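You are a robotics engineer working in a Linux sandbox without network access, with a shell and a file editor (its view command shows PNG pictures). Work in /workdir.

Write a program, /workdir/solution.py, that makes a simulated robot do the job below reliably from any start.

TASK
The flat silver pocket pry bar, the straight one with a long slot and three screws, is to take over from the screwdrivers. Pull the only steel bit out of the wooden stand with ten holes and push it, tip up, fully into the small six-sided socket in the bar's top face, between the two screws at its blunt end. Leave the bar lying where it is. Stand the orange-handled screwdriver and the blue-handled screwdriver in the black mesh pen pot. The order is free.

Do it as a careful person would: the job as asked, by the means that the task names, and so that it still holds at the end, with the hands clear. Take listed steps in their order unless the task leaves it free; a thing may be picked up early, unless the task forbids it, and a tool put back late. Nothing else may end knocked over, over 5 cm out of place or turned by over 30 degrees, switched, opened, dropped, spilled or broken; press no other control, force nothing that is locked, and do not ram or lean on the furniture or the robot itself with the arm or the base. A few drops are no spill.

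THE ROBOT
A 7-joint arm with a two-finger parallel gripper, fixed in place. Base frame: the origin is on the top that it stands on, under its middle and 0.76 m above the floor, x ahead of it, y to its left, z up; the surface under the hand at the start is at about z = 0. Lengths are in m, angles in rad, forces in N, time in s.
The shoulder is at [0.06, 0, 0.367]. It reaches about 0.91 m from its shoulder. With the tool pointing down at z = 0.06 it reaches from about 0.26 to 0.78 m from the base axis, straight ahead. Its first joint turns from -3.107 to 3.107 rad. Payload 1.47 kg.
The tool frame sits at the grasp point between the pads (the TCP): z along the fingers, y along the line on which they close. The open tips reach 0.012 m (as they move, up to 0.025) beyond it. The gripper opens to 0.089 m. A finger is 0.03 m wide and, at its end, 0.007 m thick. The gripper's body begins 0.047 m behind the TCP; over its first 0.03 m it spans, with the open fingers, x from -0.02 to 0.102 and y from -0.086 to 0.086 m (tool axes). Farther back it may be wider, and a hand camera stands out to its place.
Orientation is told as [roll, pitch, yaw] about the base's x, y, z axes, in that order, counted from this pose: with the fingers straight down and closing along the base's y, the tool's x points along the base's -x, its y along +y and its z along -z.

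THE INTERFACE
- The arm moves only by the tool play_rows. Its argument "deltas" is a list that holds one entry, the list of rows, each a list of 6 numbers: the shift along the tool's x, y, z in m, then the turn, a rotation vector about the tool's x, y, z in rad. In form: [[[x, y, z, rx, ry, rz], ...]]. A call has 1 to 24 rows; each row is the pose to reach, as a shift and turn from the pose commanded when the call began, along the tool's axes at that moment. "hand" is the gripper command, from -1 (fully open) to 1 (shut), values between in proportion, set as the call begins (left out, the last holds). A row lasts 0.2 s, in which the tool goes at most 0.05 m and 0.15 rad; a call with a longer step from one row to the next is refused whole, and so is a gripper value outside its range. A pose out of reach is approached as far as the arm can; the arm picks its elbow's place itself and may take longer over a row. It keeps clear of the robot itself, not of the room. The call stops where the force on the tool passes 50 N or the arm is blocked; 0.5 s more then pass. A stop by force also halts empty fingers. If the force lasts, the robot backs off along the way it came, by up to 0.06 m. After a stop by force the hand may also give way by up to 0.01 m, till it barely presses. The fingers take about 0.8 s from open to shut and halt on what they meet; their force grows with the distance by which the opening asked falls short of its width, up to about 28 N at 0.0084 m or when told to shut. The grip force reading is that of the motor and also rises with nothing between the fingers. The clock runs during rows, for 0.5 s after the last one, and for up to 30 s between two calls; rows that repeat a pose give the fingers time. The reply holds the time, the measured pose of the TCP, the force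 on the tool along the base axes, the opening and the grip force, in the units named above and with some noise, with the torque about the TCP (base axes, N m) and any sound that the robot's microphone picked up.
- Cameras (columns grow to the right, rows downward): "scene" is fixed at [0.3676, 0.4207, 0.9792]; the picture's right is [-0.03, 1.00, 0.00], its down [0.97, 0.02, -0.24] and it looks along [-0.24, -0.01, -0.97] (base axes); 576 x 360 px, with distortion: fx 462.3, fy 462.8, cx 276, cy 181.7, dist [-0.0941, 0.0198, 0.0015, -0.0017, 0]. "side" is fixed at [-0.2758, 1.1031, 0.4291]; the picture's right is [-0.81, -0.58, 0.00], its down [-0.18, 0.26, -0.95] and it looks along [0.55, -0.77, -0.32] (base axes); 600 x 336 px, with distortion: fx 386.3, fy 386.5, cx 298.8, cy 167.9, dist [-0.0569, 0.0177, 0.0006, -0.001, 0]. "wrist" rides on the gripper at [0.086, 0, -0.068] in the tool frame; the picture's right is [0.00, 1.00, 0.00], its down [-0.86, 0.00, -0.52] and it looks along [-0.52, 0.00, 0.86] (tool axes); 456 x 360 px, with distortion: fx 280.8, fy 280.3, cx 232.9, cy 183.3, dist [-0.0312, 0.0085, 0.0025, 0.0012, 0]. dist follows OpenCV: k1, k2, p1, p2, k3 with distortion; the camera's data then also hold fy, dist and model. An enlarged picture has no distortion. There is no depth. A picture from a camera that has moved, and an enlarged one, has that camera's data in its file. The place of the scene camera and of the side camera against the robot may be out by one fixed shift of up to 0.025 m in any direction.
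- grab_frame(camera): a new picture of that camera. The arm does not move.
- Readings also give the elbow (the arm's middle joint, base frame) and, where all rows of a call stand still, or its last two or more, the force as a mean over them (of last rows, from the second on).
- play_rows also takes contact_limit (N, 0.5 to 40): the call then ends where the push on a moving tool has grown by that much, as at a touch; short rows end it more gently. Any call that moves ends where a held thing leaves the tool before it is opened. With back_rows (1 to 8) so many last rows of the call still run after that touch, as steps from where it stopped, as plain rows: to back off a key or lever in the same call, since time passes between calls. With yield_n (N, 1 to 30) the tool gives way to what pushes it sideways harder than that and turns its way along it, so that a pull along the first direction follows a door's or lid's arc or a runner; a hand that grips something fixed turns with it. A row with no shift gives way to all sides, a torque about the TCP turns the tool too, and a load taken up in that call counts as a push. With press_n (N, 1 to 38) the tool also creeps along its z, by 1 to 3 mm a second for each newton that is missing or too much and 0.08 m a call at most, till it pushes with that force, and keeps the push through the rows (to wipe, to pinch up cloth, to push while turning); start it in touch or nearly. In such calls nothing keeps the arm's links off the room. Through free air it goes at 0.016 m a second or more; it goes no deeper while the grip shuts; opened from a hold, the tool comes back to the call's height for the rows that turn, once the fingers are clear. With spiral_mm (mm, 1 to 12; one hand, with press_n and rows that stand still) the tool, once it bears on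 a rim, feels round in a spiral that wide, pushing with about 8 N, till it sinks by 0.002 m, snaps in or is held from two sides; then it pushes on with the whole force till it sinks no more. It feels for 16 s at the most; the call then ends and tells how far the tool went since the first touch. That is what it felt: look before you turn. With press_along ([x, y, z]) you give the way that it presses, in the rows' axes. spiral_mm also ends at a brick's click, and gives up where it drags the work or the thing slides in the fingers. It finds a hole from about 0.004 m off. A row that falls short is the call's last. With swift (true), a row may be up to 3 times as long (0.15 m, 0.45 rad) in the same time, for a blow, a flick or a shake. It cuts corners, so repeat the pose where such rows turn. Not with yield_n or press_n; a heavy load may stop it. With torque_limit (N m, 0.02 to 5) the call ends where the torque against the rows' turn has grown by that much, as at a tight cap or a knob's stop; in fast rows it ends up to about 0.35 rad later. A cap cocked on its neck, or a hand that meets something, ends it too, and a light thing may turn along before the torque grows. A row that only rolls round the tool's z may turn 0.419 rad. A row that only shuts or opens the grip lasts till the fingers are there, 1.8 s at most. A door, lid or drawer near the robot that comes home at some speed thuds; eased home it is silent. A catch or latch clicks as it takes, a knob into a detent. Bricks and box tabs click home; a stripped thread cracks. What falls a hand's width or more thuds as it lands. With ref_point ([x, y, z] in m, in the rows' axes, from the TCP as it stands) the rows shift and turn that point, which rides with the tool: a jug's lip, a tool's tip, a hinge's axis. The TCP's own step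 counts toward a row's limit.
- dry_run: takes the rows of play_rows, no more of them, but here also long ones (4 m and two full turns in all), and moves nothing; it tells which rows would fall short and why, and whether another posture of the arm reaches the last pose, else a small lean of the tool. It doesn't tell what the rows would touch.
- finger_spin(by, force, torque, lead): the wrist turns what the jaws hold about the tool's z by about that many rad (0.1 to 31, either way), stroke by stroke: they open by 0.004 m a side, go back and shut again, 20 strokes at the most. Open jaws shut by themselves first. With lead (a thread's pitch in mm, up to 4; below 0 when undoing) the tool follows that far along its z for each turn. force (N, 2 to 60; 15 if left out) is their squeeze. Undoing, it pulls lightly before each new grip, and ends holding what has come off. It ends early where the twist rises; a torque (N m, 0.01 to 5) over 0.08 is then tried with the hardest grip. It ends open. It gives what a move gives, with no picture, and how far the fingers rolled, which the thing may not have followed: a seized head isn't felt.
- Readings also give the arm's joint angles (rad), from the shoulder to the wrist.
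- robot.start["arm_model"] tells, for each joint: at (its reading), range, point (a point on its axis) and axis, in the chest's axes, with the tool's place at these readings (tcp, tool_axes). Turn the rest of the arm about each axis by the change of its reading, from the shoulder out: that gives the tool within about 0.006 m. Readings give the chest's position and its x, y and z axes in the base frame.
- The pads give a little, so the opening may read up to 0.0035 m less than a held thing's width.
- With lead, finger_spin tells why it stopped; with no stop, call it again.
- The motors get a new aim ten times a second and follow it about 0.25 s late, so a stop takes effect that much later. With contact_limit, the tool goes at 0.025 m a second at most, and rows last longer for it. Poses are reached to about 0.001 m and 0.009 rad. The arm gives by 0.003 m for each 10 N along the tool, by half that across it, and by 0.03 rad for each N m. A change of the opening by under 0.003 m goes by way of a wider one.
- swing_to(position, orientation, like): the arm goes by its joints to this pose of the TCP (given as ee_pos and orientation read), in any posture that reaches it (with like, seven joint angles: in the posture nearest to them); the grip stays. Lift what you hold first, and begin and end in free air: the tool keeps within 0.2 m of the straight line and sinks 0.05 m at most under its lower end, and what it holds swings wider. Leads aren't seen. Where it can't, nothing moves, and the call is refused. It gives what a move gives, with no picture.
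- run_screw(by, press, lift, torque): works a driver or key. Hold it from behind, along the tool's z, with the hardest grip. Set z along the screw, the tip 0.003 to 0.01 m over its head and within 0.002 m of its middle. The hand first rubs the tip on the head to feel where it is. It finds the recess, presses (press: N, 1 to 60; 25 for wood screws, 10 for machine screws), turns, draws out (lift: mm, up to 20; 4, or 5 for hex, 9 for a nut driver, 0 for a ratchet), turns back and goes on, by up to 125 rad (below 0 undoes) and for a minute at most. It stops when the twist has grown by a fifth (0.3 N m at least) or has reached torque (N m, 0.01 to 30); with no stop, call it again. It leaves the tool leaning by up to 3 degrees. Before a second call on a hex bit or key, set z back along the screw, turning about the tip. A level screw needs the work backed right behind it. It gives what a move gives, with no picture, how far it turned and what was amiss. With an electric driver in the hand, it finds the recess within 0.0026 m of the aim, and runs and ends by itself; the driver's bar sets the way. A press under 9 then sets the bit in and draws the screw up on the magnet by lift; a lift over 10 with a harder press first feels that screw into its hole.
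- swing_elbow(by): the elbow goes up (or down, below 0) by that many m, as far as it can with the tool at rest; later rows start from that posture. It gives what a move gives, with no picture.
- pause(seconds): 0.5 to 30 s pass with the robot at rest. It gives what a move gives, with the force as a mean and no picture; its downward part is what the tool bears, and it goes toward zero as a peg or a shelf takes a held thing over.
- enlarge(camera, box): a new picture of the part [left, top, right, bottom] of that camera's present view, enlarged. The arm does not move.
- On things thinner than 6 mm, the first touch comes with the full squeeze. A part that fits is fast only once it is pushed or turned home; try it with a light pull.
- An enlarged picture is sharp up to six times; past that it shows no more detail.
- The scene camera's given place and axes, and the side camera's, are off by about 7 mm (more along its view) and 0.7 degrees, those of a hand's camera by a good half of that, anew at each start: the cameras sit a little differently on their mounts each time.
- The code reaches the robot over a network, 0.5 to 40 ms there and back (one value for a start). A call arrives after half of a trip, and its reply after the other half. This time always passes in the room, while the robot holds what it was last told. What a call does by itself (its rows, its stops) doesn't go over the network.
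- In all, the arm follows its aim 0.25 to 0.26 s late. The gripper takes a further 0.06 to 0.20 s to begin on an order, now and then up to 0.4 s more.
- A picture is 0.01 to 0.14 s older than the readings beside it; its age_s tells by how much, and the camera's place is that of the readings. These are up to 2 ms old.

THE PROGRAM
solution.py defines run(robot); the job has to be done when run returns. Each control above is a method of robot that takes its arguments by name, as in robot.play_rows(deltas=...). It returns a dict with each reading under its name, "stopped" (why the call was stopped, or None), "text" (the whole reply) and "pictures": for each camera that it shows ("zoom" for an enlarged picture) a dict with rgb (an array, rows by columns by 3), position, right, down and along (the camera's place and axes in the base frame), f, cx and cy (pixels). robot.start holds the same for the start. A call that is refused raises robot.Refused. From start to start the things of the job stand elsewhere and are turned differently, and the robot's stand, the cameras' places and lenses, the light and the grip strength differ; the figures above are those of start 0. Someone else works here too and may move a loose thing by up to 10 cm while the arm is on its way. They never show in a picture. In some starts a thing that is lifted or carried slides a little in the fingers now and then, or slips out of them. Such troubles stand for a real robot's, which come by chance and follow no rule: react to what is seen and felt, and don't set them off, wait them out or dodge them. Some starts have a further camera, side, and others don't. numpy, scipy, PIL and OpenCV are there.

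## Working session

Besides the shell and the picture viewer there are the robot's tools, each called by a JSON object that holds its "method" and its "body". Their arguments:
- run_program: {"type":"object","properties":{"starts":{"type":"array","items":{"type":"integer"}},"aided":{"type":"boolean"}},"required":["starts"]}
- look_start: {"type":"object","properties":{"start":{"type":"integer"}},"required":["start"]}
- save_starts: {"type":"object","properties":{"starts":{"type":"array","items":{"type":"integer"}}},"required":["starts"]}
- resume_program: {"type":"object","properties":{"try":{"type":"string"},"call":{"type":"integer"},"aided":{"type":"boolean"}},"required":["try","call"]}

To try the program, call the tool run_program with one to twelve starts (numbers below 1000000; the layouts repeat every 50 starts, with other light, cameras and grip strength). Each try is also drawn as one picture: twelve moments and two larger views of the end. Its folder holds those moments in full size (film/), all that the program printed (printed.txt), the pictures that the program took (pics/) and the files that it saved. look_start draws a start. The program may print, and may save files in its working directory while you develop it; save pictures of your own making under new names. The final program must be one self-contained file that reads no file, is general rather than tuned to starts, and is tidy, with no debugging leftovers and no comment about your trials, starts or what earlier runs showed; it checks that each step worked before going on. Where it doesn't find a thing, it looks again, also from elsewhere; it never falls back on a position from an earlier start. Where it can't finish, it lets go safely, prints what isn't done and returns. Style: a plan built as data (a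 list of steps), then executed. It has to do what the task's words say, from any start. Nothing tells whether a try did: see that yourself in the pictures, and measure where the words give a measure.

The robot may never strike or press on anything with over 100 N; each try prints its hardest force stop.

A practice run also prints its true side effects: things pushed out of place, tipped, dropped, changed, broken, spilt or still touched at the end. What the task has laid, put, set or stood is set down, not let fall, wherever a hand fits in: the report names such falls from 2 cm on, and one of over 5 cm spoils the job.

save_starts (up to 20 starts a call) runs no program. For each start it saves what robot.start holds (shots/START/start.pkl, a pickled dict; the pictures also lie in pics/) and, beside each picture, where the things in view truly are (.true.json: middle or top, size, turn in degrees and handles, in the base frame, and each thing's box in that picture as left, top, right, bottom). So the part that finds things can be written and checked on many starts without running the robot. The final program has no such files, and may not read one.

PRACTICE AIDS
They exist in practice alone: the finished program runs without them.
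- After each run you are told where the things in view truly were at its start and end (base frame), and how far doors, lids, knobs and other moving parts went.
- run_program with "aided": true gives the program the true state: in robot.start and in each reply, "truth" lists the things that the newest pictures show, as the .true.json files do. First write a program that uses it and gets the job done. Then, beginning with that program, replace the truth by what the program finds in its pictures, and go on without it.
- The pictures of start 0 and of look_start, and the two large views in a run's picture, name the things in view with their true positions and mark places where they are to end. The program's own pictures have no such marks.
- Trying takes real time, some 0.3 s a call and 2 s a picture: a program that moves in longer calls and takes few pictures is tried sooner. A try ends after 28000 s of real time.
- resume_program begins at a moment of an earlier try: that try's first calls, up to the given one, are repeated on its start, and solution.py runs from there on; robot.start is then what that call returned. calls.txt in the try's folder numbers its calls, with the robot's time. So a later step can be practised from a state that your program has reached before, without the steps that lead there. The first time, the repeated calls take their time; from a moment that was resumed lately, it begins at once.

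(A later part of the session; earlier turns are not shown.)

{"method": "run_program", "body": {"starts": [20,33,25,26,27,28,29,31], "aided": true}}

```text
start 20: the program ran to its end; ended at 884 s after 590 calls; force stops 0; side effects: none; picture: runs/034_start20/film.png
truly, at the start (base frame, m): size fifteen star bit middle [0.296, 0.34, 0.023], turned -45.0 degrees; pry bar side socket top [0.536, 0.387, 0.003], turned -137.0 degrees; cross screwdriver middle [0.655, 0.435, 0.011], turned 6.0 degrees; pen pot middle [0.441, 0.11, 0.049], turned 58.0 degrees; flat screwdriver middle [0.487, 0.04, 0.011], turned 43.0 degrees; bit stand middle [0.305, 0.331, 0.01], turned -135.0 degrees; wristwatch middle [0.588, 0.062, 0.005], turned -138.0 degrees; cross bit middle [0.48, 0.335, 0.006], turned -137.0 degrees; magnetic bit handle middle [0.254, -0.091, 0.011], turned -44.0 degrees; pocket pry bar middle [0.497, 0.352, 0.004], turned -137.0 degrees; flat bit middle [0.505, 0.359, 0.006], turned -137.0 degrees
truly, at the end (base frame, m): size fifteen star bit middle [0.535, 0.389, 0.015], turned -61.0 degrees; pry bar side socket top [0.535, 0.389, 0.003], turned -134.0 degrees; cross screwdriver middle [0.432, 0.116, 0.077], turned -41.0 degrees; pen pot middle [0.44, 0.11, 0.049], turned 57.0 degrees; flat screwdriver middle [0.447, 0.1, 0.079], turned 95.0 degrees; wristwatch middle [0.589, 0.062, 0.005], turned -138.0 degrees; torch middle [0.659, 0.006, 0.022], turned -131.0 degrees; tip-end screw middle [0.464, 0.316, 0.007], turned -134.0 degrees; cross bit middle [0.481, 0.334, 0.006], turned -134.0 degrees; threadlocker cap middle [0.569, -0.187, 0.067], turned -125.0 degrees; magnetic bit handle middle [0.254, -0.091, 0.011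], turned -44.0 degrees; pocket pry bar middle [0.498, 0.351, 0.004], turned -134.0 degrees; flat bit middle [0.506, 0.359, 0.006], turned -134.0 degrees; pry bar cover plate middle [0.506, 0.36, 0.008], turned -134.0 degrees; bit stand middle [0.306, 0.33, 0.01], turned -135.0 degrees; threadlocker stick middle [0.569, -0.187, 0.034], turned -125.0 degrees
seat the bit in the pry bar's socket: a swing was stopped: the held thing left the tool; the commanded pose is now the measured one
seat the bit in the pry bar's socket: a swing was stopped: the held thing left the tool; the commanded pose is now the measured one
stand the orange screwdriver in the pot: the fingers did not get the orange
stand the orange screwdriver in the pot: the orange slipped out of the fingers
stand the orange screwdriver in the pot: the orange slipped out of the fingers
stand the blue screwdriver in the pot: the blue slipped out of the fingers
stand the blue screwdriver in the pot: the blue slipped out of the fingers
stand the blue screwdriver in the pot: the blue slipped out of the fingers
real 888s, 185 pictures

start 33: the program ran to its end; ended at 365 s after 251 calls; force stops 0; side effects: none; picture: runs/034_start33/film.png
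truly, at the start (base frame, m): size fifteen star bit middle [0.1, 0.4, 0.023], turned 0.0 degrees; pry bar side socket top [0.235, 0.603, 0.003], turned -92.0 degrees; cross screwdriver middle [0.286, 0.797, 0.011], turned -178.0 degrees; pen pot middle [0.333, 0.4, 0.049], turned 159.0 degrees; flat screwdriver middle [0.345, 0.546, 0.011], turned -6.0 degrees; threadlocker cap middle [0.535, 0.22, 0.067], turned -80.0 degrees; magnetic bit handle middle [0.244, 0.065, 0.011], turned 1.0 degrees; bit stand middle [0.113, 0.4, 0.01], turned -90.0 degrees; tip-end screw middle [0.231, 0.501, 0.007], turned -92.0 degrees; threadlocker stick middle [0.535, 0.22, 0.034], turned -80.0 degrees; cross bit middle [0.232, 0.526, 0.006], turned -92.0 degrees; left cross screw middle [0.226, -0.014, 0.018], turned -84.0 degrees; wristwatch middle [0.503, 0.41, 0.005], turned -93.0 degrees; right cross screw middle [0.229, -0.038, 0.018], turned -84.0 degrees; pocket pry bar middle [0.233, 0.55, 0.004], turned -92.0 degrees; flat bit middle [0.234, 0.561, 0.006], turned -92.0 degrees
truly, at the end (base frame, m): size fifteen star bit middle [0.236, 0.604, 0.015], turned -21.0 degrees; pry bar side socket top [0.236, 0.604, 0.003], turned -92.0 degrees; cross screwdriver middle [0.337, 0.39, 0.077], turned 126.0 degrees; pen pot middle [0.333, 0.4, 0.049], turned 159.0 degrees; flat screwdriver middle [0.326, 0.409, 0.079], turned -29.0 degrees; wristwatch middle [0.503, 0.41, 0.005], turned -93.0 degrees; tip-end screw middle [0.232, 0.502, 0.007], turned -92.0 degrees; threadlocker cap middle [0.535, 0.22, 0.067], turned -80.0 degrees; cross bit middle [0.233, 0.527, 0.006], turned -92.0 degrees; pocket pry bar middle [0.234, 0.551, 0.004], turned -92.0 degrees; pry bar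 cover plate middle [0.234, 0.563, 0.008], turned -92.0 degrees; flat bit middle [0.234, 0.562, 0.006], turned -92.0 degrees; threadlocker stick middle [0.535, 0.22, 0.034], turned -80.0 degrees; torch middle [0.593, 0.42, 0.022], turned -86.0 degrees; bit stand middle [0.113, 0.401, 0.01], turned -90.0 degrees; bunch of keys middle [0.523, 0.59, 0.003], turned -60.0 degrees
truly, parts that move: calliper slide slides from 0 (shut) to 100 (open) mm: -0 at the start, -0 to -0 on the way, -0 at the end; kitchen scale tare button slides from 0 (shut) to 2 (open) mm: -0 at the start, -0 to -0 on the way, -0 at the end
stand the orange screwdriver in the pot: the orange is not where it was
real 382s, 70 pictures

start 25: the program ran to its end; ended at 381 s after 256 calls; force stops 0; side effects: none; picture: runs/034_start25/film.png
truly, at the start (base frame, m): pry bar side socket top [0.135, 0.603, 0.003], turned -92.0 degrees; cross screwdriver middle [0.231, 0.716, 0.011], turned -46.0 degrees; pen pot middle [0.239, 0.319, 0.049], turned -76.0 degrees; flat screwdriver middle [0.258, 0.475, 0.011], turned 85.0 degrees; threadlocker cap middle [0.535, 0.22, 0.067], turned -80.0 degrees; torch middle [0.493, 0.42, 0.022], turned -86.0 degrees; wristwatch middle [0.403, 0.41, 0.005], turned -93.0 degrees; threadlocker stick middle [0.535, 0.22, 0.034], turned -80.0 degrees; bunch of keys middle [0.423, 0.59, 0.003], turned -60.0 degrees; coin middle [0.508, 0.565, 0.001], turned -90.0 degrees; coin middle [0.518, 0.605, 0.001], turned -90.0 degrees
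truly, at the end (base frame, m): pry bar side socket top [0.135, 0.603, 0.003], turned -93.0 degrees; cross screwdriver middle [0.232, 0.31, 0.078], turned 34.0 degrees; pen pot middle [0.238, 0.318, 0.049], turned -76.0 degrees; flat screwdriver middle [0.251, 0.32, 0.079], turned 153.0 degrees; wristwatch middle [0.403, 0.41, 0.005], turned -93.0 degrees; tip-end screw middle [0.13, 0.501, 0.007], turned -93.0 degrees; cross bit middle [0.131, 0.526, 0.006], turned -93.0 degrees; torch middle [0.493, 0.42, 0.022], turned -86.0 degrees; bit stand middle [0.013, 0.4, 0.01], turned -90.0 degrees; threadlocker cap middle [0.535, 0.22, 0.067], turned -80.0 degrees; pocket pry bar middle [0.132, 0.55, 0.004], turned -93.0 degrees; flat bit middle [0.133, 0.561, 0.006], turned -93.0 degrees; pry bar cover plate middle [0.133, 0.562, 0.008], turned -93.0 degrees; magnetic bit handle middle [0.244, 0.065, 0.011], turned 1.0 degrees; threadlocker stick middle [0.535, 0.22, 0.034], turned -80.0 degrees; bunch of keys middle [0.423, 0.59, 0.003], turned -60.0 degrees
truly, parts that move: calliper slide slides from 0 (shut) to 100 (open) mm: -0 at the start, -0 to -0 on the way, -0 at the end
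stand the orange screwdriver in the pot: the fingers did not get the orange
real 383s, 68 pictures

start 26: the program ran to its end; ended at 360 s after 246 calls; force stops 0; side effects: none; picture: runs/034_start26/film.png
truly, at the start (base frame, m): size fifteen star bit middle [0.082, 0.35, 0.023], turned 0.0 degrees; pry bar side socket top [0.218, 0.553, 0.003], turned -92.0 degrees; cross screwdriver middle [0.091, 0.745, 0.011], turned 174.0 degrees; pen pot middle [0.182, 0.309, 0.049], turned -176.0 degrees; flat screwdriver middle [0.297, 0.616, 0.011], turned 97.0 degrees; bit stand middle [0.095, 0.35, 0.01], turned -90.0 degrees; cross bit middle [0.215, 0.476, 0.006], turned -92.0 degrees; pry bar cover plate middle [0.217, 0.512, 0.008], turned -92.0 degrees; pocket pry bar middle [0.216, 0.5, 0.004], turned -92.0 degrees; flat bit middle [0.217, 0.511, 0.006], turned -92.0 degrees
truly, at the end (base frame, m): pry bar side socket top [0.218, 0.552, 0.003], turned -89.0 degrees; cross screwdriver middle [0.176, 0.3, 0.077], turned 57.0 degrees; pen pot middle [0.182, 0.308, 0.049], turned -176.0 degrees; flat screwdriver middle [0.168, 0.317, 0.081], turned -68.0 degrees; bit stand middle [0.096, 0.35, 0.01], turned -90.0 degrees; cross bit middle [0.219, 0.476, 0.006], turned -89.0 degrees; pocket pry bar middle [0.219, 0.5, 0.004], turned -89.0 degrees; flat bit middle [0.218, 0.511, 0.006], turned -89.0 degrees; pry bar cover plate middle [0.218, 0.512, 0.008], turned -89.0 degrees; wristwatch middle [0.485, 0.36, 0.005], turned -93.0 degrees; magnetic bit handle middle [0.244, 0.015, 0.011], turned 1.0 degrees; threadlocker cap middle [0.535, 0.17, 0.067], turned -80.0 degrees
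truly, parts that move: calliper slide slides from 0 (shut) to 100 (open) mm: -0 at the start, -0 to -0 on the way, -0 at the end
stand the orange screwdriver in the pot: the fingers did not get the orange
real 375s, 67 pictures

start 27: the program ran to its end; ended at 467 s after 326 calls; force stops 0; side effects: none; picture: runs/034_start27/film.png
truly, at the start (base frame, m): pry bar side socket top [0.339, 0.553, 0.003], turned -92.0 degrees; cross screwdriver middle [0.195, 0.625, 0.011], turned -176.0 degrees; pen pot middle [0.4, 0.212, 0.049], turned 102.0 degrees; flat screwdriver middle [0.491, 0.633, 0.011], turned -14.0 degrees; threadlocker cap middle [0.535, 0.17, 0.067], turned -80.0 degrees; tin lid middle [0.42, -0.1, 0.057], turned -90.0 degrees; threadlocker stick middle [0.535, 0.17, 0.034], turned -80.0 degrees; lever-lid tin middle [0.42, -0.1, 0.029], turned -90.0 degrees; crown cap middle [0.55, -0.23, 0.164], turned -105.0 degrees; magnetic bit handle middle [0.244, 0.015, 0.011], turned 1.0 degrees; tumbler middle [0.59, -0.1, 0.046], turned -90.0 degrees
truly, at the end (base frame, m): size fifteen star bit middle [0.34, 0.553, 0.015], turned -17.0 degrees; pry bar side socket top [0.34, 0.553, 0.003], turned -90.0 degrees; cross screwdriver middle [0.392, 0.219, 0.077], turned -31.0 degrees; pen pot middle [0.4, 0.212, 0.049], turned 103.0 degrees; flat screwdriver middle [0.404, 0.201, 0.079], turned 130.0 degrees; threadlocker cap middle [0.535, 0.17, 0.067], turned -80.0 degrees; threadlocker stick middle [0.535, 0.17, 0.034], turned -80.0 degrees; bit stand middle [0.215, 0.35, 0.01], turned -90.0 degrees; wristwatch middle [0.606, 0.36, 0.005], turned -93.0 degrees; tin lid middle [0.42, -0.1, 0.057], turned -90.0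 degrees; magnetic bit handle middle [0.244, 0.015, 0.011], turned 1.0 degrees; lever-lid tin middle [0.42, -0.1, 0.029], turned -90.0 degrees; cross bit middle [0.34, 0.477, 0.006], turned -90.0 degrees; torch middle [0.696, 0.37, 0.022], turned -86.0 degrees; pocket pry bar middle [0.34, 0.501, 0.004], turned -90.0 degrees; flat bit middle [0.34, 0.512, 0.006], turned -90.0 degrees
truly, parts that move: calliper slide slides from 0 (shut) to 100 (open) mm: -0 at the start, -0 to -0 on the way, -0 at the end
stand the blue screwdriver in the pot: the blue slipped out of the fingers
stand the blue screwdriver in the pot: the blue slipped out of the fingers
stand the blue screwdriver in the pot: the blue slipped out of the fingers
real 462s, 83 pictures

start 28: the program ran to its end; ended at 344 s after 229 calls; force stops 0; side effects: none; picture: runs/034_start28/film.png
truly, at the start (base frame, m): size fifteen star bit middle [0.004, 0.4, 0.023], turned 0.0 degrees; pry bar side socket top [0.139, 0.603, 0.003], turned -92.0 degrees; cross screwdriver middle [0.154, 0.7, 0.011], turned -155.0 degrees; pen pot middle [0.136, 0.377, 0.049], turned 23.0 degrees; flat screwdriver middle [0.311, 0.715, 0.011], turned 92.0 degrees; bit stand middle [0.017, 0.4, 0.01], turned -90.0 degrees; cross bit middle [0.136, 0.526, 0.006], turned -92.0 degrees; pry bar cover plate middle [0.138, 0.562, 0.008], turned -92.0 degrees; pocket pry bar middle [0.137, 0.55, 0.004], turned -92.0 degrees; flat bit middle [0.138, 0.561, 0.006], turned -92.0 degrees
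truly, at the end (base frame, m): pry bar side socket top [0.139, 0.603, 0.003], turned -95.0 degrees; cross screwdriver middle [0.146, 0.269, 0.078], turned 61.0 degrees; pen pot middle [0.145, 0.28, 0.049], turned 21.0 degrees; flat screwdriver middle [0.135, 0.286, 0.079], turned -34.0 degrees; bit stand middle [0.017, 0.4, 0.01], turned -90.0 degrees; cross bit middle [0.132, 0.527, 0.006], turned -95.0 degrees; magnetic bit handle middle [0.244, 0.065, 0.011], turned 1.0 degrees; pocket pry bar middle [0.134, 0.551, 0.004], turned -95.0 degrees; flat bit middle [0.135, 0.562, 0.006], turned -95.0 degrees; pry bar cover plate middle [0.135, 0.563, 0.008], turned -95.0 degrees; wristwatch middle [0.407, 0.41, 0.005], turned -93.0 degrees; threadlocker cap middle [0.535, 0.22, 0.067], turned -80.0 degrees
real 358s, 64 pictures

start 29: the program ran to its end; ended at 302 s after 214 calls; force stops 0; side effects: none; picture: runs/034_start29/film.png
truly, at the start (base frame, m): size fifteen star bit middle [0.052, 0.45, 0.023], turned 0.0 degrees; pry bar side socket top [0.188, 0.653, 0.003], turned -92.0 degrees; cross screwdriver middle [0.294, 0.752, 0.011], turned 33.0 degrees; pen pot middle [0.365, 0.35, 0.049], turned 96.0 degrees; flat screwdriver middle [0.31, 0.526, 0.011], turned 164.0 degrees; threadlocker cap middle [0.535, 0.27, 0.067], turned -80.0 degrees; wristwatch middle [0.455, 0.46, 0.005], turned -93.0 degrees; tip-end screw middle [0.184, 0.551, 0.007], turned -92.0 degrees; threadlocker stick middle [0.535, 0.27, 0.034], turned -80.0 degrees; bit stand middle [0.065, 0.45, 0.01], turned -90.0 degrees; magnetic bit handle middle [0.244, 0.115, 0.011], turned 1.0 degrees; cross bit middle [0.185, 0.576, 0.006], turned -92.0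 degrees
truly, at the end (base frame, m): size fifteen star bit middle [0.189, 0.653, 0.015], turned -20.0 degrees; pry bar side socket top [0.189, 0.653, 0.003], turned -92.0 degrees; cross screwdriver middle [0.357, 0.356, 0.077], turned -28.0 degrees; pen pot middle [0.365, 0.35, 0.049], turned 95.0 degrees; flat screwdriver middle [0.376, 0.343, 0.079], turned 114.0 degrees; threadlocker cap middle [0.535, 0.27, 0.067], turned -80.0 degrees; wristwatch middle [0.455, 0.46, 0.005], turned -93.0 degrees; threadlocker stick middle [0.535, 0.27, 0.034], turned -80.0 degrees; torch middle [0.543, 0.437, 0.022], turned -70.0 degrees; cross bit middle [0.186, 0.576, 0.006], turned -92.0 degrees; magnetic bit handle middle [0.244, 0.115, 0.011], turned 1.0 degrees; pocket pry bar middle [0.187, 0.6, 0.004], turned -92.0 degrees; bunch of keys middle [0.475, 0.64, 0.003], turned -60.0 degrees; flat bit middle [0.188, 0.611, 0.006], turned -92.0 degrees; pry bar cover plate middle [0.188, 0.612, 0.008], turned -92.0 degrees; bit stand middle [0.064, 0.449, 0.01], turned -90.0 degrees
stand the orange screwdriver in the pot: the orange is not where it was
real 334s, 65 pictures

start 31: the program ran to its end; ended at 327 s after 223 calls; force stops 0; side effects: none; picture: runs/034_start31/film.png
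truly, at the start (base frame, m): pry bar side socket top [0.181, 0.603, 0.003], turned -92.0 degrees; cross screwdriver middle [0.288, 0.681, 0.011], turned 35.0 degrees; pen pot middle [0.177, 0.404, 0.049], turned 99.0 degrees; flat screwdriver middle [0.365, 0.322, 0.011], turned 76.0 degrees; threadlocker cap middle [0.535, 0.22, 0.067], turned -80.0 degrees; threadlocker stick middle [0.535, 0.22, 0.034], turned -80.0 degrees; wristwatch middle [0.449, 0.41, 0.005], turned -93.0 degrees; torch middle [0.539, 0.42, 0.022], turned -86.0 degrees
truly, at the end (base frame, m): pry bar side socket top [0.181, 0.604, 0.003], turned -91.0 degrees; cross screwdriver middle [0.132, 0.34, 0.077], turned 32.0 degrees; pen pot middle [0.141, 0.342, 0.049], turned 95.0 degrees; flat screwdriver middle [0.153, 0.34, 0.079], turned -177.0 degrees; bit stand middle [0.058, 0.4, 0.01], turned -90.0 degrees; pocket pry bar middle [0.18, 0.551, 0.004], turned -91.0 degrees; pry bar cover plate middle [0.18, 0.563, 0.008], turned -91.0 degrees; magnetic bit handle middle [0.244, 0.065, 0.011], turned 1.0 degrees; wristwatch middle [0.449, 0.41, 0.005], turned -93.0 degrees
stand the orange screwdriver in the pot: the orange slipped out of the fingers
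real 357s, 66 pictures
```

```bash
cd /workdir; ls runs | tail -12; wc -l src/*; cat dev/g.sh; cat dev/b.sh
```

```text
033_start33
033_start34
033_start5
033_start6
034_start20
034_start25
034_start26
034_start27
034_start28
034_start29
034_start31
034_start33
   57 src/00_head.py
  112 src/10_geometry.py
  222 src/20_arm.py
   93 src/25_grips.py
  215 src/30_vision.py
  296 src/40_eyes.py
  137 src/45_hand.py
  300 src/50_job.py
   47 src/55_plan.py
 1479 total
#!/bin/bash
# g.sh run pattern [width]
for d in /workdir/runs/$1*; do echo "== $(basename $d)"; grep -E "$2" $d/log.txt | sed -e "s/ wrist [0-9]* / /; s/p=0.000[0-9]* //; s/{'name.*//" | cut -c1-${3:-130}; done
#!/bin/bash
# dev build: b.sh [extra files]; final build: b.sh final
cd /workdir
if [ "$1" = final ]; then cat src/[0-5]*.py | grep -v '# dev$' > solution.py; else cat src/[0-5]*.py "$@" dev/wrap.py > solution.py; fi
python -c "import ast;ast.parse(open('solution.py').read())" && wc -l solution.py
```

```bash
cd /workdir; cat src/00_head.py src/10_geometry.py src/20_arm.py src/25_grips.py
```

```text
"""Seat the steel bit in the pry bar's socket and stand the two screwdrivers in the pen pot.

Things are found by matching their outlines in top-down maps made from the cameras' pictures: roughly with
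the scene camera, then closely with the wrist camera. Hand poses are chosen from many candidates by reach
and clearance. The job is the list of steps in PLAN; every step is checked and, if need be, done again.
Lengths are in m, angles in rad, forces in N.
"""
from collections import namedtuple
from contextlib import suppress
from itertools import product

import cv2
import numpy as np
from scipy.optimize import least_squares
from scipy.spatial import ConvexHull
from scipy.spatial.distance import cdist
from scipy.spatial.transform import Rotation

# The hand and the arm.
FULL_OPEN = 0.089
FINGER_REACH = 0.025        # finger tips beyond the TCP, with the jaws nearly shut
FINGER_HALF_WIDTH = 0.015
FINGER_THICKNESS = 0.007
STRETCHED = 0.5             # elbow angle below which the arm counts as fully stretched

# The things of the job.
STAND_TOP = 0.019
STAND_HOLES = np.array([(0.024 * i, y, 0.0) for i in range(-2, 3) for y in (0.013, -0.013)])
BIT_LENGTH = 0.025
BIT_RADIUS = 0.0032         # to its flats
BIT_ENDS = {"lying bit": np.outer([-0.5, 0.5], [BIT_LENGTH, 0, 0]),     # its foot and its tip, in its own frame
            "upright bit": np.outer([0, 1], [0, 0, BIT_LENGTH])}
BIT_SUNK = 0.009            # depth of the stand's holes
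BIT_OUT = 0.0096            # how far the held bit's foot stands out beyond the finger tips
BAR_TOP = 0.0095
SOCKET = np.array([0.053, 0.0, 0.0])
SOCKET_MOUTH = 0.0075       # across flats
SOCKET_FLOOR = 0.0028
SEATED = 0.001              # how far a seated bit's tip may be seen from its place
DRIVER_AXIS = 0.0115        # height of a lying screwdriver's axis
DRIVER_TIP = 0.086          # from its middle
DRIVER_PROFILE = np.array([(-0.086, 0.008), (-0.081, 0.0125), (-0.033, 0.0128), (-0.017, 0.0092), (-0.007, 0.009),
                           (0.002, 0.011), (0.006, 0.011), (0.0061, 0.003), (0.086, 0.003)])
POT_HEIGHT = 0.098
POT_RADIUS = 0.04
POT_FLOOR = 0.006

Grip = namedtuple("Grip", "pose opening widths")    # the tool in the thing's frame, the opening before and its range after
Hold = namedtuple("Hold", "grips margin part", defaults=[None])     # alike grips, their least gap to other things, what they take
Held = namedtuple("Held", "name pose grip")         # with the thing's pose in the tool frame
Step = namedtuple("Step", "title actions check subject needed", defaults=[(), False])     # needed: by the steps after it


class Snag(Exception):
    """Something did not work out as intended; the step may be tried again."""


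UP = np.array([0.0, 0.0, 1.0])
TOOL_DOWN = np.diag([-1.0, 1.0, -1.0])


def unit(v):
    return v / np.linalg.norm(v, axis=-1, keepdims=True)


def heading(angle):
    """Level unit vector(s) at an angle from the base's x."""
    return np.stack([np.cos(angle), np.sin(angle), np.zeros_like(angle)], -1)


def bearing(v):
    return np.arctan2(v[..., 1], v[..., 0])


def wrap(angle, period=2 * np.pi):
    return (angle + period / 2) % period - period / 2


def turn(axis, angle):
    return Rotation.from_rotvec(np.asarray(axis) * np.asarray(angle)[..., None]).as_matrix()


def pose(position, axes):
    T = np.eye(4)
    T[:3, :3], T[:3, 3] = axes, position
    return T


def frame(position, x, z):
    return pose(position, np.c_[x, np.cross(z, x), z])


def shifted(T, by):
    return pose(T[:3, 3] + by, T[:3, :3])


def carry(T, points):
    """Points given in the frame(s) T, expressed in the frame that T is given in."""
    return np.asarray(points) @ np.swapaxes(T[..., :3, :3], -1, -2) + (T[..., None, :3, 3] if T.ndim > 2 else T[:3, 3])


def level(position, z, yaw=0.0):
    """A thing's frame, flat at a height."""
    return pose([position[0], position[1], z], turn(UP, yaw))


def onto_level(origin, through, z):
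    """Where the lines from an origin through points meet a height."""
    return origin + (through - origin) * (z - origin[..., 2:]) / (through - origin)[..., 2:]


def upright(position, yaw):
    """Tool pose with the fingers straight down."""
    return pose(position, turn(UP, yaw) @ TOOL_DOWN)


class Kinematics:
    """Batched forward and inverse kinematics, built from the robot's own arm model."""

    def __init__(self, start):
        model = start["arm_model"]
        chest = pose(start["chest position"], np.array(start["chest axes"]).T)
        self.zero = np.array(model["at"])
        self.low, self.high = np.array(model["range"]).T
        self.points = carry(chest, model["point"])
        self.axes = unit(np.array(model["axis"]) @ chest[:3, :3].T)
        self.tool = chest @ pose(model["tcp"], Rotation.from_matrix(np.array(model["tool_axes"]).T).as_matrix())
        self.shoulder = self.points[1]

    def forward(self, q):
        """Tool poses, joint points and joint axes for joint angles of shape (n, 7)."""
        R, p = np.tile(np.eye(3), (len(q), 1, 1)), np.zeros((len(q), 3))
        points, axes = [], []
        for j in range(7):
            points.append(R @ self.points[j] + p)
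            axes.append(R @ self.axes[j])
            R = R @ turn(self.axes[j], q[:, j] - self.zero[j])
            p = points[j] - R @ self.points[j]
        T = np.tile(np.eye(4), (len(q), 1, 1))
        T[:, :3, :3], T[:, :3, 3] = R @ self.tool[:3, :3], R @ self.tool[:3, 3] + p
        return T, np.stack(points, 1), np.stack(axes, 1)

    def solve(self, targets, q=None, rounds=30):
        """Joint angles for tool poses (n, 4, 4) and whether each is met; elbow up unless seeds are given."""
        fresh = q is None
        if fresh:
            q = np.tile([0.0, 0.5, 0.0, 1.7, 0.0, 0.9, 0.0], (len(targets), 1))
            q[:, 0] = bearing(targets[:, :3, 3] - 0.2 * targets[:, :3, 2] - self.shoulder)
            spin = np.swapaxes(self.forward(q)[0][:, :3, :3], 1, 2) @ targets[:, :3, :3]
            q[:, 6] = np.arctan2(spin[:, 1, 0] - spin[:, 0, 1], spin[:, 0, 0] + spin[:, 1, 1])
        for i in range(rounds + 1):
            T, points, axes = self.forward(q)
            twist = Rotation.from_matrix(targets[:, :3, :3] @ np.swapaxes(T[:, :3, :3], 1, 2)).as_rotvec()
            error = np.c_[targets[:, :3, 3] - T[:, :3, 3], 0.3 * twist]
            if i == rounds:
                break
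            J = np.swapaxes(np.concatenate([np.cross(axes, T[:, None, :3, 3] - points), 0.3 * axes], 2), 1, 2)
            inverse = np.swapaxes(J, 1, 2) @ np.linalg.inv(J @ np.swapaxes(J, 1, 2) + 3e-4 * np.eye(6))
            drift = np.zeros_like(q)
            if fresh and i < rounds - 8:
                drift[:, [2, 4]] = -q[:, [2, 4]] * [0.25, 0.1]
            step = drift + (inverse @ (error - (J @ drift[..., None])[..., 0])[..., None])[..., 0]
            q = q + step / np.maximum(1, np.abs(step).max(1, keepdims=True) / 0.4)
            if fresh:
                q[:, 6] = wrap(q[:, 6])
            q[:, :6] = np.clip(q[:, :6], self.low[:6] + 0.05, self.high[:6] - 0.05)
            q[:, 3] = np.maximum(q[:, 3], STRETCHED)
        inside = (q[:, 6] > self.low[6] + 0.1) & (q[:, 6] < self.high[6] - 0.1)
        return q, inside & (np.linalg.norm(error, axis=1) < 0.001)


class Arm:
    """The robot's controls, in terms of tool poses in the base frame."""

    def __init__(self, robot):
        self.robot = robot
        self.model = Kinematics(robot.start)
        self.bias = np.zeros(3)     # from the position readings to the wrist camera's account of the same place
        self.note(robot.start)

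    def note(self, reply):
        self.reply = reply
        self.pose = pose(reply["ee_pos"] + self.bias, Rotation.from_euler("xyz", reply["orientation"]).as_matrix() @ TOOL_DOWN)
        self.joints = np.array(reply["joint angles"])
        self.opening = reply["opening"]

    def play(self, rows, **options):
        self.note(self.robot.play_rows(deltas=[np.asarray(rows, float).tolist()], **options))

    def offset(self, target):
        relative = np.linalg.inv(self.pose) @ target
        return np.r_[relative[:3, 3], Rotation.from_matrix(relative[:3, :3]).as_rotvec()]

    def move(self, target, step=0.02, **options):
        """Straight to a pose, by rows of at most `step`; tells whether the move was stopped."""
        for _ in range(8):
            whole = self.offset(target)
            count = int(max(np.linalg.norm(whole[:3]) / step, np.linalg.norm(whole[3:]) / 0.1)) + 1
            self.play([whole * (i + 1) / count for i in range(min(count, 24))], **options)
            if self.reply["stopped"] or count <= 24:
                break
        return bool(self.reply["stopped"])

    def reach(self, target, step=0.02, **options):
        """A move that has to arrive."""
        self.move(target, step, **options)
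        if np.linalg.norm(self.offset(target)[:3]) > 0.005:
            raise Snag("a move ended short: %s" % (self.reply["stopped"] or "out of reach"))

    def touch(self, target, step=0.001, force=2.5):
        """Feel toward a pose; tells whether something was touched."""
        return self.move(target, step, contact_limit=force)

    def aim(self, point, goal, within, tries=10):
        """Bring a point that rides with the tool over a goal; the joints move in small steps, so this may take a few tries."""
        for _ in range(tries):
            miss = (goal - carry(self.pose, point)) * [1, 1, 0]
            if np.linalg.norm(miss) < within:
                return
            self.play([np.r_[miss @ self.pose[:3, :3], 0, 0, 0]] * 2)

    def rise(self, by, step=0.02):
        self.move(shifted(self.pose, by * UP), step)

    def grip(self, width):
        self.play(np.zeros((3, 6)), hand=float(np.clip(1 - 2 * width / FULL_OPEN, -1, 1)))
        if width > 0 and abs(self.opening - width) > 0.004 or width <= 0:
            self.play(np.zeros((3, 6)))

    def rest(self, seconds=0.5):
        """Stand still; gives the mean force on the tool."""
        self.note(self.robot.pause(seconds=seconds))
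        return np.array(self.reply.get("mean force", self.reply["wrist_force"]))

    def can_follow(self, poses):
        reply = self.robot.dry_run(deltas=[[self.offset(T).tolist() for T in poses]])
        return "would fall short" not in reply["text"]

    def swing(self, joints):
        """By the joints to a posture, in pieces short enough to keep the tool near a straight line."""
        start = self.joints
        pieces = int(np.abs((joints - start) * [1, 1, 1, 1, 0.7, 0.7, 0.3]).max() / 0.9) + 1
        for i in range(pieces):
            q = start + (joints - start) * (i + 1) / pieces
            T = self.model.forward(q[None])[0][0]
            angles = Rotation.from_matrix(T[:3, :3] @ TOOL_DOWN).as_euler("xyz")
            self.note(self.robot.swing_to(position=T[:3, 3].tolist(), orientation=angles.tolist(), like=q.tolist()))
            if self.reply["stopped"]:
                raise Snag("a swing was stopped: %s" % self.reply["stopped"])


def balls(points, radius):
    points = np.atleast_2d(points)
    return np.c_[points, np.broadcast_to(radius, len(points))]


def placed(T, spheres):
    return np.c_[carry(T, spheres[:, :3]), spheres[:, 3]]


def ring(radius, z, count):
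    return heading(np.linspace(0, 2 * np.pi, count, endpoint=False)) * radius + z * UP


def driver_radius(x):
    return np.interp(x, *DRIVER_PROFILE.T)


def hand_balls(opening):
    """The hand as spheres in the tool frame: (fingers, everything behind them)."""
    y = opening / 2
    fingers = [(x, s * (y + r), z, r) for s in (-1, 1) for x in (-0.011, 0, 0.011)
               for z, r in ((0.021, 0.004), (0.01, 0.005), (-0.003, 0.006), (-0.016, 0.007))]
    links = [(0, s * out, z, r) for s in (-1, 1) for out, z, r in ((y + 0.014, -0.028, 0.016), (0.7 * y + 0.038, -0.055, 0.019))]
    palm = [(x, s * out, z, r) for s in (-1, 1) for x, out, z, r in (
        (0, 0.009, -0.066, 0.025), (0, 0.03, -0.068, 0.026), (0, 0.024, -0.1, 0.032), (0, 0.016, -0.135, 0.039),
        (0, 0.045, -0.168, 0.014), (-0.047, 0.011, -0.091, 0.012), (-0.047, 0.011, -0.112, 0.012))]
    wrist = [(0, 0, -0.175, 0.042), (0, 0, -0.215, 0.042), (0, 0, -0.26, 0.045), (0.092, 0, -0.081, 0.023), (0.06, 0, -0.108, 0.014)]
    return np.array(fingers), np.array(links + palm + wrist)


_along = np.linspace(-0.078, 0.083, 15)
DRIVER_BALLS = balls(np.outer(_along, [1, 0, 0]), driver_radius(_along))
BULK = {
    "stand": balls([(x, y, -0.008) for x in np.linspace(-0.057, 0.057, 13) for y in np.linspace(-0.021, 0.021, 4)], 0.009),
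    "bar": np.vstack([balls([(x, 0, -0.005) for x in np.linspace(-0.07, 0.07, 13)], 0.009), balls(SOCKET + 0.013 * UP, 0.006)]),
    "pot": balls(np.vstack([ring(POT_RADIUS - 0.002, z, 28) for z in np.arange(-0.002, -0.09, -0.012)]), 0.002),
    "upright bit": balls([(0, 0, z) for z in (0.004, 0.012, 0.021)], 0.004),
    "lying bit": balls([(x, 0, 0) for x in (-0.0045, 0.0015, 0.0085)], 0.004),
    **{name: DRIVER_BALLS for name in ("orange", "blue", "orange in pot", "blue in pot")},
}
MOUNT = np.vstack([
    balls([(x, y, 0.05) for x in np.linspace(-0.09, 0.09, 5) for y in np.linspace(-0.09, 0.17, 6)], 0.06),
    balls([(-0.105, 0.17, z) for z in np.arange(0.1, 0.95, 0.05)], 0.045),
    balls([(0.06, 0.0, z) for z in (0.15, 0.22, 0.29, 0.36)], 0.075),
])


class Planner:
    """Chooses among hand paths by reach and clearance, and takes the arm to their starts."""

    def __init__(self, arm, things):
        self.arm, self.things = arm, things
        self.load = np.zeros((0, 4))                # what the hand holds, as spheres in the tool frame
        self.area = np.array([[0.0, 0.0, 1.0]])     # half-planes round the part of the table that is free of clutter

    def outside(self, points):
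        """How far points lie outside the work area, which also takes in the table right round the loose things."""
        flat = points[..., :2]
        loose = [carry(T, BULK[name][:, :3]) for name, T in self.things.items() if name in RESTING]
        away = cdist(flat.reshape(-1, 2), np.vstack(loose)[:, :2]).min(1).reshape(flat.shape[:-1]) if loose else np.inf
        return np.minimum((flat @ self.area[:, :2].T + self.area[:, 2]).max(-1), away - 0.03)

    def obstacles(self, without=()):
        return np.vstack([MOUNT] + [placed(T, BULK[name]) for name, T in self.things.items() if name not in without])

    def clearance(self, q, opening, without=(), floor=-1.0):
        """Least gap for each posture: to the known things and to any clutter round the work area.

        Where a `floor` is given, the fingers and their load may come down to it instead.
        """
        T, points, _ = self.arm.model.forward(q)
        fingers, body = hand_balls(opening)
        front = np.vstack([fingers, self.load])
        forearm = [points[:, 3] + (points[:, 5] - points[:, 3]) * t for t in (0.4, 0.7, 1.0)]
        centres = np.concatenate([carry(T, front[:, :3]), carry(T, body[:, :3]), np.stack(forearm, 1)], 1)
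        radii = np.r_[front[:, 3], body[:, 3], [0.055] * 3]
        lowest = np.clip(0.006 + 0.6 * self.outside(centres), 0.0, 0.09)
        if floor is not None:
            lowest[:, :len(front)] = floor
        gaps = centres[..., 2] - radii - lowest
        others = self.obstacles(without)
        for i in range(len(radii)):
            gaps[:, i] = np.minimum(gaps[:, i], (cdist(centres[:, i], others[:, :3]) - others[:, 3]).min(1) - radii[i])
        return gaps.min(1)

    def rank(self, paths, costs, opening, without=(), margin=0.003, comfort=0.02, floor=-1.0):
        """(total cost, index, first posture) of the paths that can be followed, best first."""
        if not len(paths):
            return []
        paths, costs = np.array(paths), np.array(costs, float)
        alive = np.arange(len(paths))
        gap, strain = np.full(len(paths), comfort), np.zeros(len(paths))
        q = first = None
        for k in range(paths.shape[1]):
            if not len(alive):
                return []
            before = q
            q, good = self.arm.model.solve(paths[alive, k], q, 30 if q is None else 10)
            first = q if first is None else first
            for posture in [q] if before is None else [q, (q + before) / 2]:
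                gap[alive] = np.minimum(gap[alive], self.clearance(posture, opening, without, floor))
            awkward = (np.maximum(0.8 - q[:, 3], 0) + np.maximum(q[:, 3] - 2.7, 0) + np.maximum(np.abs(q[:, 6]) - 2.7, 0)
                       + np.maximum(np.abs(q[:, 5] - 0.9) - 0.9, 0) + 0.2 * np.abs(q[:, 2]) + 0.1 * np.abs(q[:, 4]))
            strain[alive] = np.maximum(strain[alive], awkward)
            good &= gap[alive] > margin
            alive, q = alive[good], q[good]
        total = (costs[alive] + 1.5 * strain[alive] + 2 * (1 - gap[alive] / comfort)
                 + 0.06 * np.linalg.norm(first[alive] - self.arm.joints, axis=1))
        return [(total[i], alive[i], first[alive[i]]) for i in np.argsort(total)]

    def route(self, goal):
        """Postures on the way to a goal: direct if that is clear, else with the arm lifted about its shoulder."""
        start, opening = self.arm.joints, self.arm.opening
        lift = np.array([0, -1.0, 0, 0, 0, 0, 0])
        ends = np.array([start, goal])
        front = np.vstack([hand_balls(opening)[0], self.load])
        lowest = (carry(self.arm.model.forward(ends)[0], front[:, :3])[..., 2] - front[:, 3]).min()
        needed = min(0.02, self.clearance(ends, opening).min() - 0.002)
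        floor = min(0.07, lowest - 0.01) - needed
        for a, b in sorted(product((0, 0.15, 0.3, 0.5), repeat=2), key=lambda ab: sum(ab) + np.count_nonzero(ab)):
            stops = [start + a * lift] * (a > 0) + [goal + b * lift] * (b > 0) + [goal]
            way = np.vstack([np.linspace(p, q, 16) for p, q in zip([start] + stops, stops)])
            if self.clearance(way, opening, floor=floor).min() > needed:
                return stops
        return None

    def go(self, paths, costs, opening, what, **limits):
        """Take the arm to the start of the best path that can be followed; gives that path's index."""
        for _, index, q in self.rank(paths, costs, opening, **limits)[:8]:
            stops = self.route(q)
            if stops is None:
                continue
            try:
                for stop in stops:
                    self.arm.swing(stop)
            except self.arm.robot.Refused:
                continue
            if len(paths[index]) == 1 or self.arm.can_follow(paths[index][1:]):
                return index
        raise Snag("no clear way to %s" % what)


def side_grip(x, height, opening, widths, slant=0.0, flip=1, roll=0.0):
    """A grip across a lying rod whose axis is `height` over the lowest place that the fingers may go.

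    The fingers point down and by `slant` toward the rod's tip; with flip 1 the camera is on the tip's side.
    """
    R = turn([1, 0, 0], roll) @ turn([0, 1, 0], -slant) @ np.diag([flip, -flip, -1.0])
    corner = FINGER_HALF_WIDTH * abs(R[2, 0]) + (opening / 2 + FINGER_THICKNESS) * abs(R[2, 1])
    beyond = (corner - height) / R[2, 2]
    return Grip(pose([x, 0, 0] + (beyond - FINGER_REACH) * R[:, 2], R), opening, widths)


def handle_grip(x=-0.05, **angles):
    return side_grip(x, DRIVER_AXIS - 0.0015, 0.042, (0.017, 0.03), **angles)


def shaft_grip(x, **angles):
    return side_grip(x, DRIVER_AXIS - 0.0015, 0.015, (0.002, 0.009), **angles)


UPRIGHT_BIT_GRIP = Grip(upright((BIT_OUT + FINGER_REACH) * UP, 0.0), 0.018, (0.004, 0.009))
LYING_BIT_GRIP = side_grip(FINGER_HALF_WIDTH - 0.0045, BIT_RADIUS, 0.018, (0.004, 0.009))
BIT_GRIPS = [side_grip(x, BIT_RADIUS, 0.014, (0.002, 0.009), slant, flip) for slant, x, flip
             in product((0, -0.3, 0.3, -0.55, 0.55), (-0.0035, 0.0095, -0.0185), (1, -1)) if slant == 0 or x == -0.0035]
END_GRIPS = [Grip(pose([0, y, FINGER_REACH - BIT_RADIUS], turn(UP, yaw) @ TOOL_DOWN), 0.033, (0.02, 0.027))
             for y, yaw in product((0, 0.009, -0.009, 0.0115, -0.0115, 0.013, -0.013), (np.pi / 2, -np.pi / 2))]
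POT_GRIPS = [handle_grip(slant=slant) for slant in (0.55, 0.48, 0.65, 0.75)]
HANDLE_GRIPS = [handle_grip(slant=slant, flip=flip) for slant in (0, -0.25, 0.25, -0.5, 0.5, -0.7) for flip in (1, -1)]
SHAFT_GRIPS = [shaft_grip(x, slant=slant, flip=flip, roll=roll) for x, roll, slant, flip
               in product((0.028, 0.05), (0, -0.3, 0.3, -0.5, 0.5, -0.62, 0.62), (0, -0.25, 0.25, -0.5, 0.5), (1, -1))
               if abs(roll) + abs(slant) < 0.8]
RESTING = {     # the best grip on a thing, and the height of its frame, when it rests on the table
    "upright bit": (UPRIGHT_BIT_GRIP, 0.0),
    "lying bit": (LYING_BIT_GRIP, BIT_RADIUS),
    "orange": (POT_GRIPS[0], DRIVER_AXIS),
    "blue": (POT_GRIPS[0], DRIVER_AXIS),
}
ENTRY_TILT = 0.3
SLIDE_WAYS = [(0.0, 0.0), (np.pi / 3, 0.8), (-np.pi / 3, 0.8), (2 * np.pi / 3, 1.2), (-2 * np.pi / 3, 1.2)]    # with their costs


def approach(T):
    """The path to a tool pose, along the fingers."""
    return [shifted(T, -back * T[:3, 2]) for back in (0.06, 0.03, 0.0)]


def ends_of(name, T):
    """The foot and the tip of the bit, lying or upright at a pose."""
    return carry(T, BIT_ENDS[name])


def bit_pose(place, foot, yaw, ahead=UP, tilt=0.0):
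    """The tool pose that has the held bit's foot, a point in the tool frame, at a place and its tip tilted ahead."""
    R = turn(np.cross(UP, ahead), tilt) @ turn(UP, yaw) @ TOOL_DOWN
    return pose(place - R @ foot, R)


def bit_stances(stand):
    """Poses in which a bit that was picked up lying stands on the stand's top, between the holes, and their costs.

    The hand is then nearly level. The bit leans away from it, to keep the hand off the table, by less than would topple it.
    """
    poses, costs = [], []
    spots = carry(stand, [(x, y, 0) for x in (-0.036, -0.012, 0.012, 0.036) for y in (-0.02, 0, 0.02)] + [(-0.057, 0, 0), (0.057, 0, 0)])
    for spot, angle, lean in product(spots, np.arange(36) * np.pi / 18, (0.2, 0.23)):
        axes = turn(UP, angle) @ turn([0, 1, 0], lean - np.pi / 2)
        poses.append(pose(spot + BIT_RADIUS * np.sin(lean) * UP + BIT_LENGTH / 2 * axes[:, 0], axes))
        costs.append(10 * (lean - 0.2) + 10 * np.linalg.norm(spot - stand[:3, 3]))
    return poses, costs


def leaning_driver(pot, side, lean, skew=0.0, spin=0.0, neck=0.024):
    """The pose of a screwdriver that stands tip down in the pot, its neck near the rim on one side."""
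    axis = np.cos(lean) * UP + np.sin(lean) * heading(side + skew)
    tip = pot[:3, 3] + neck * heading(side) - axis * (POT_HEIGHT - POT_FLOOR) / axis[2]
    back = -heading(side + skew + spin)
    return frame(tip + DRIVER_TIP * axis, -axis, unit(back - (back @ axis) * axis))


def pot_paths(pot, inside):
    """Ways to stand a held screwdriver in the pot, as tool paths (look, over the rim, half way, floor) and their costs."""
    paths, costs = [], []
    for side, lean, skew, spin in product(np.arange(12) * np.pi / 6, (0.4, 0.3, 0.2), (0, -0.5, 0.5), (0, -0.6, 0.6)):
        driver = leaning_driver(pot, side, lean, skew, spin)
        end = driver @ np.linalg.inv(inside)
        if -end[2, 2] < 0.64:       # the camera has to look down on the rim
            continue
        entry = shifted(end, (POT_HEIGHT + 0.02) * UP - 0.03 * driver[:3, 0] * [1, 1, 0])
        look = shifted(entry, -0.125 * unit(end[:3, 2] * [1, 1, 0]))
        paths.append([look, entry, shifted(end, (entry - end)[:3, 3] / 2), end])
        costs.append(1.5 * (0.4 - lean) + 0.8 * abs(skew) + 0.5 * abs(spin))
    return paths, costs
```

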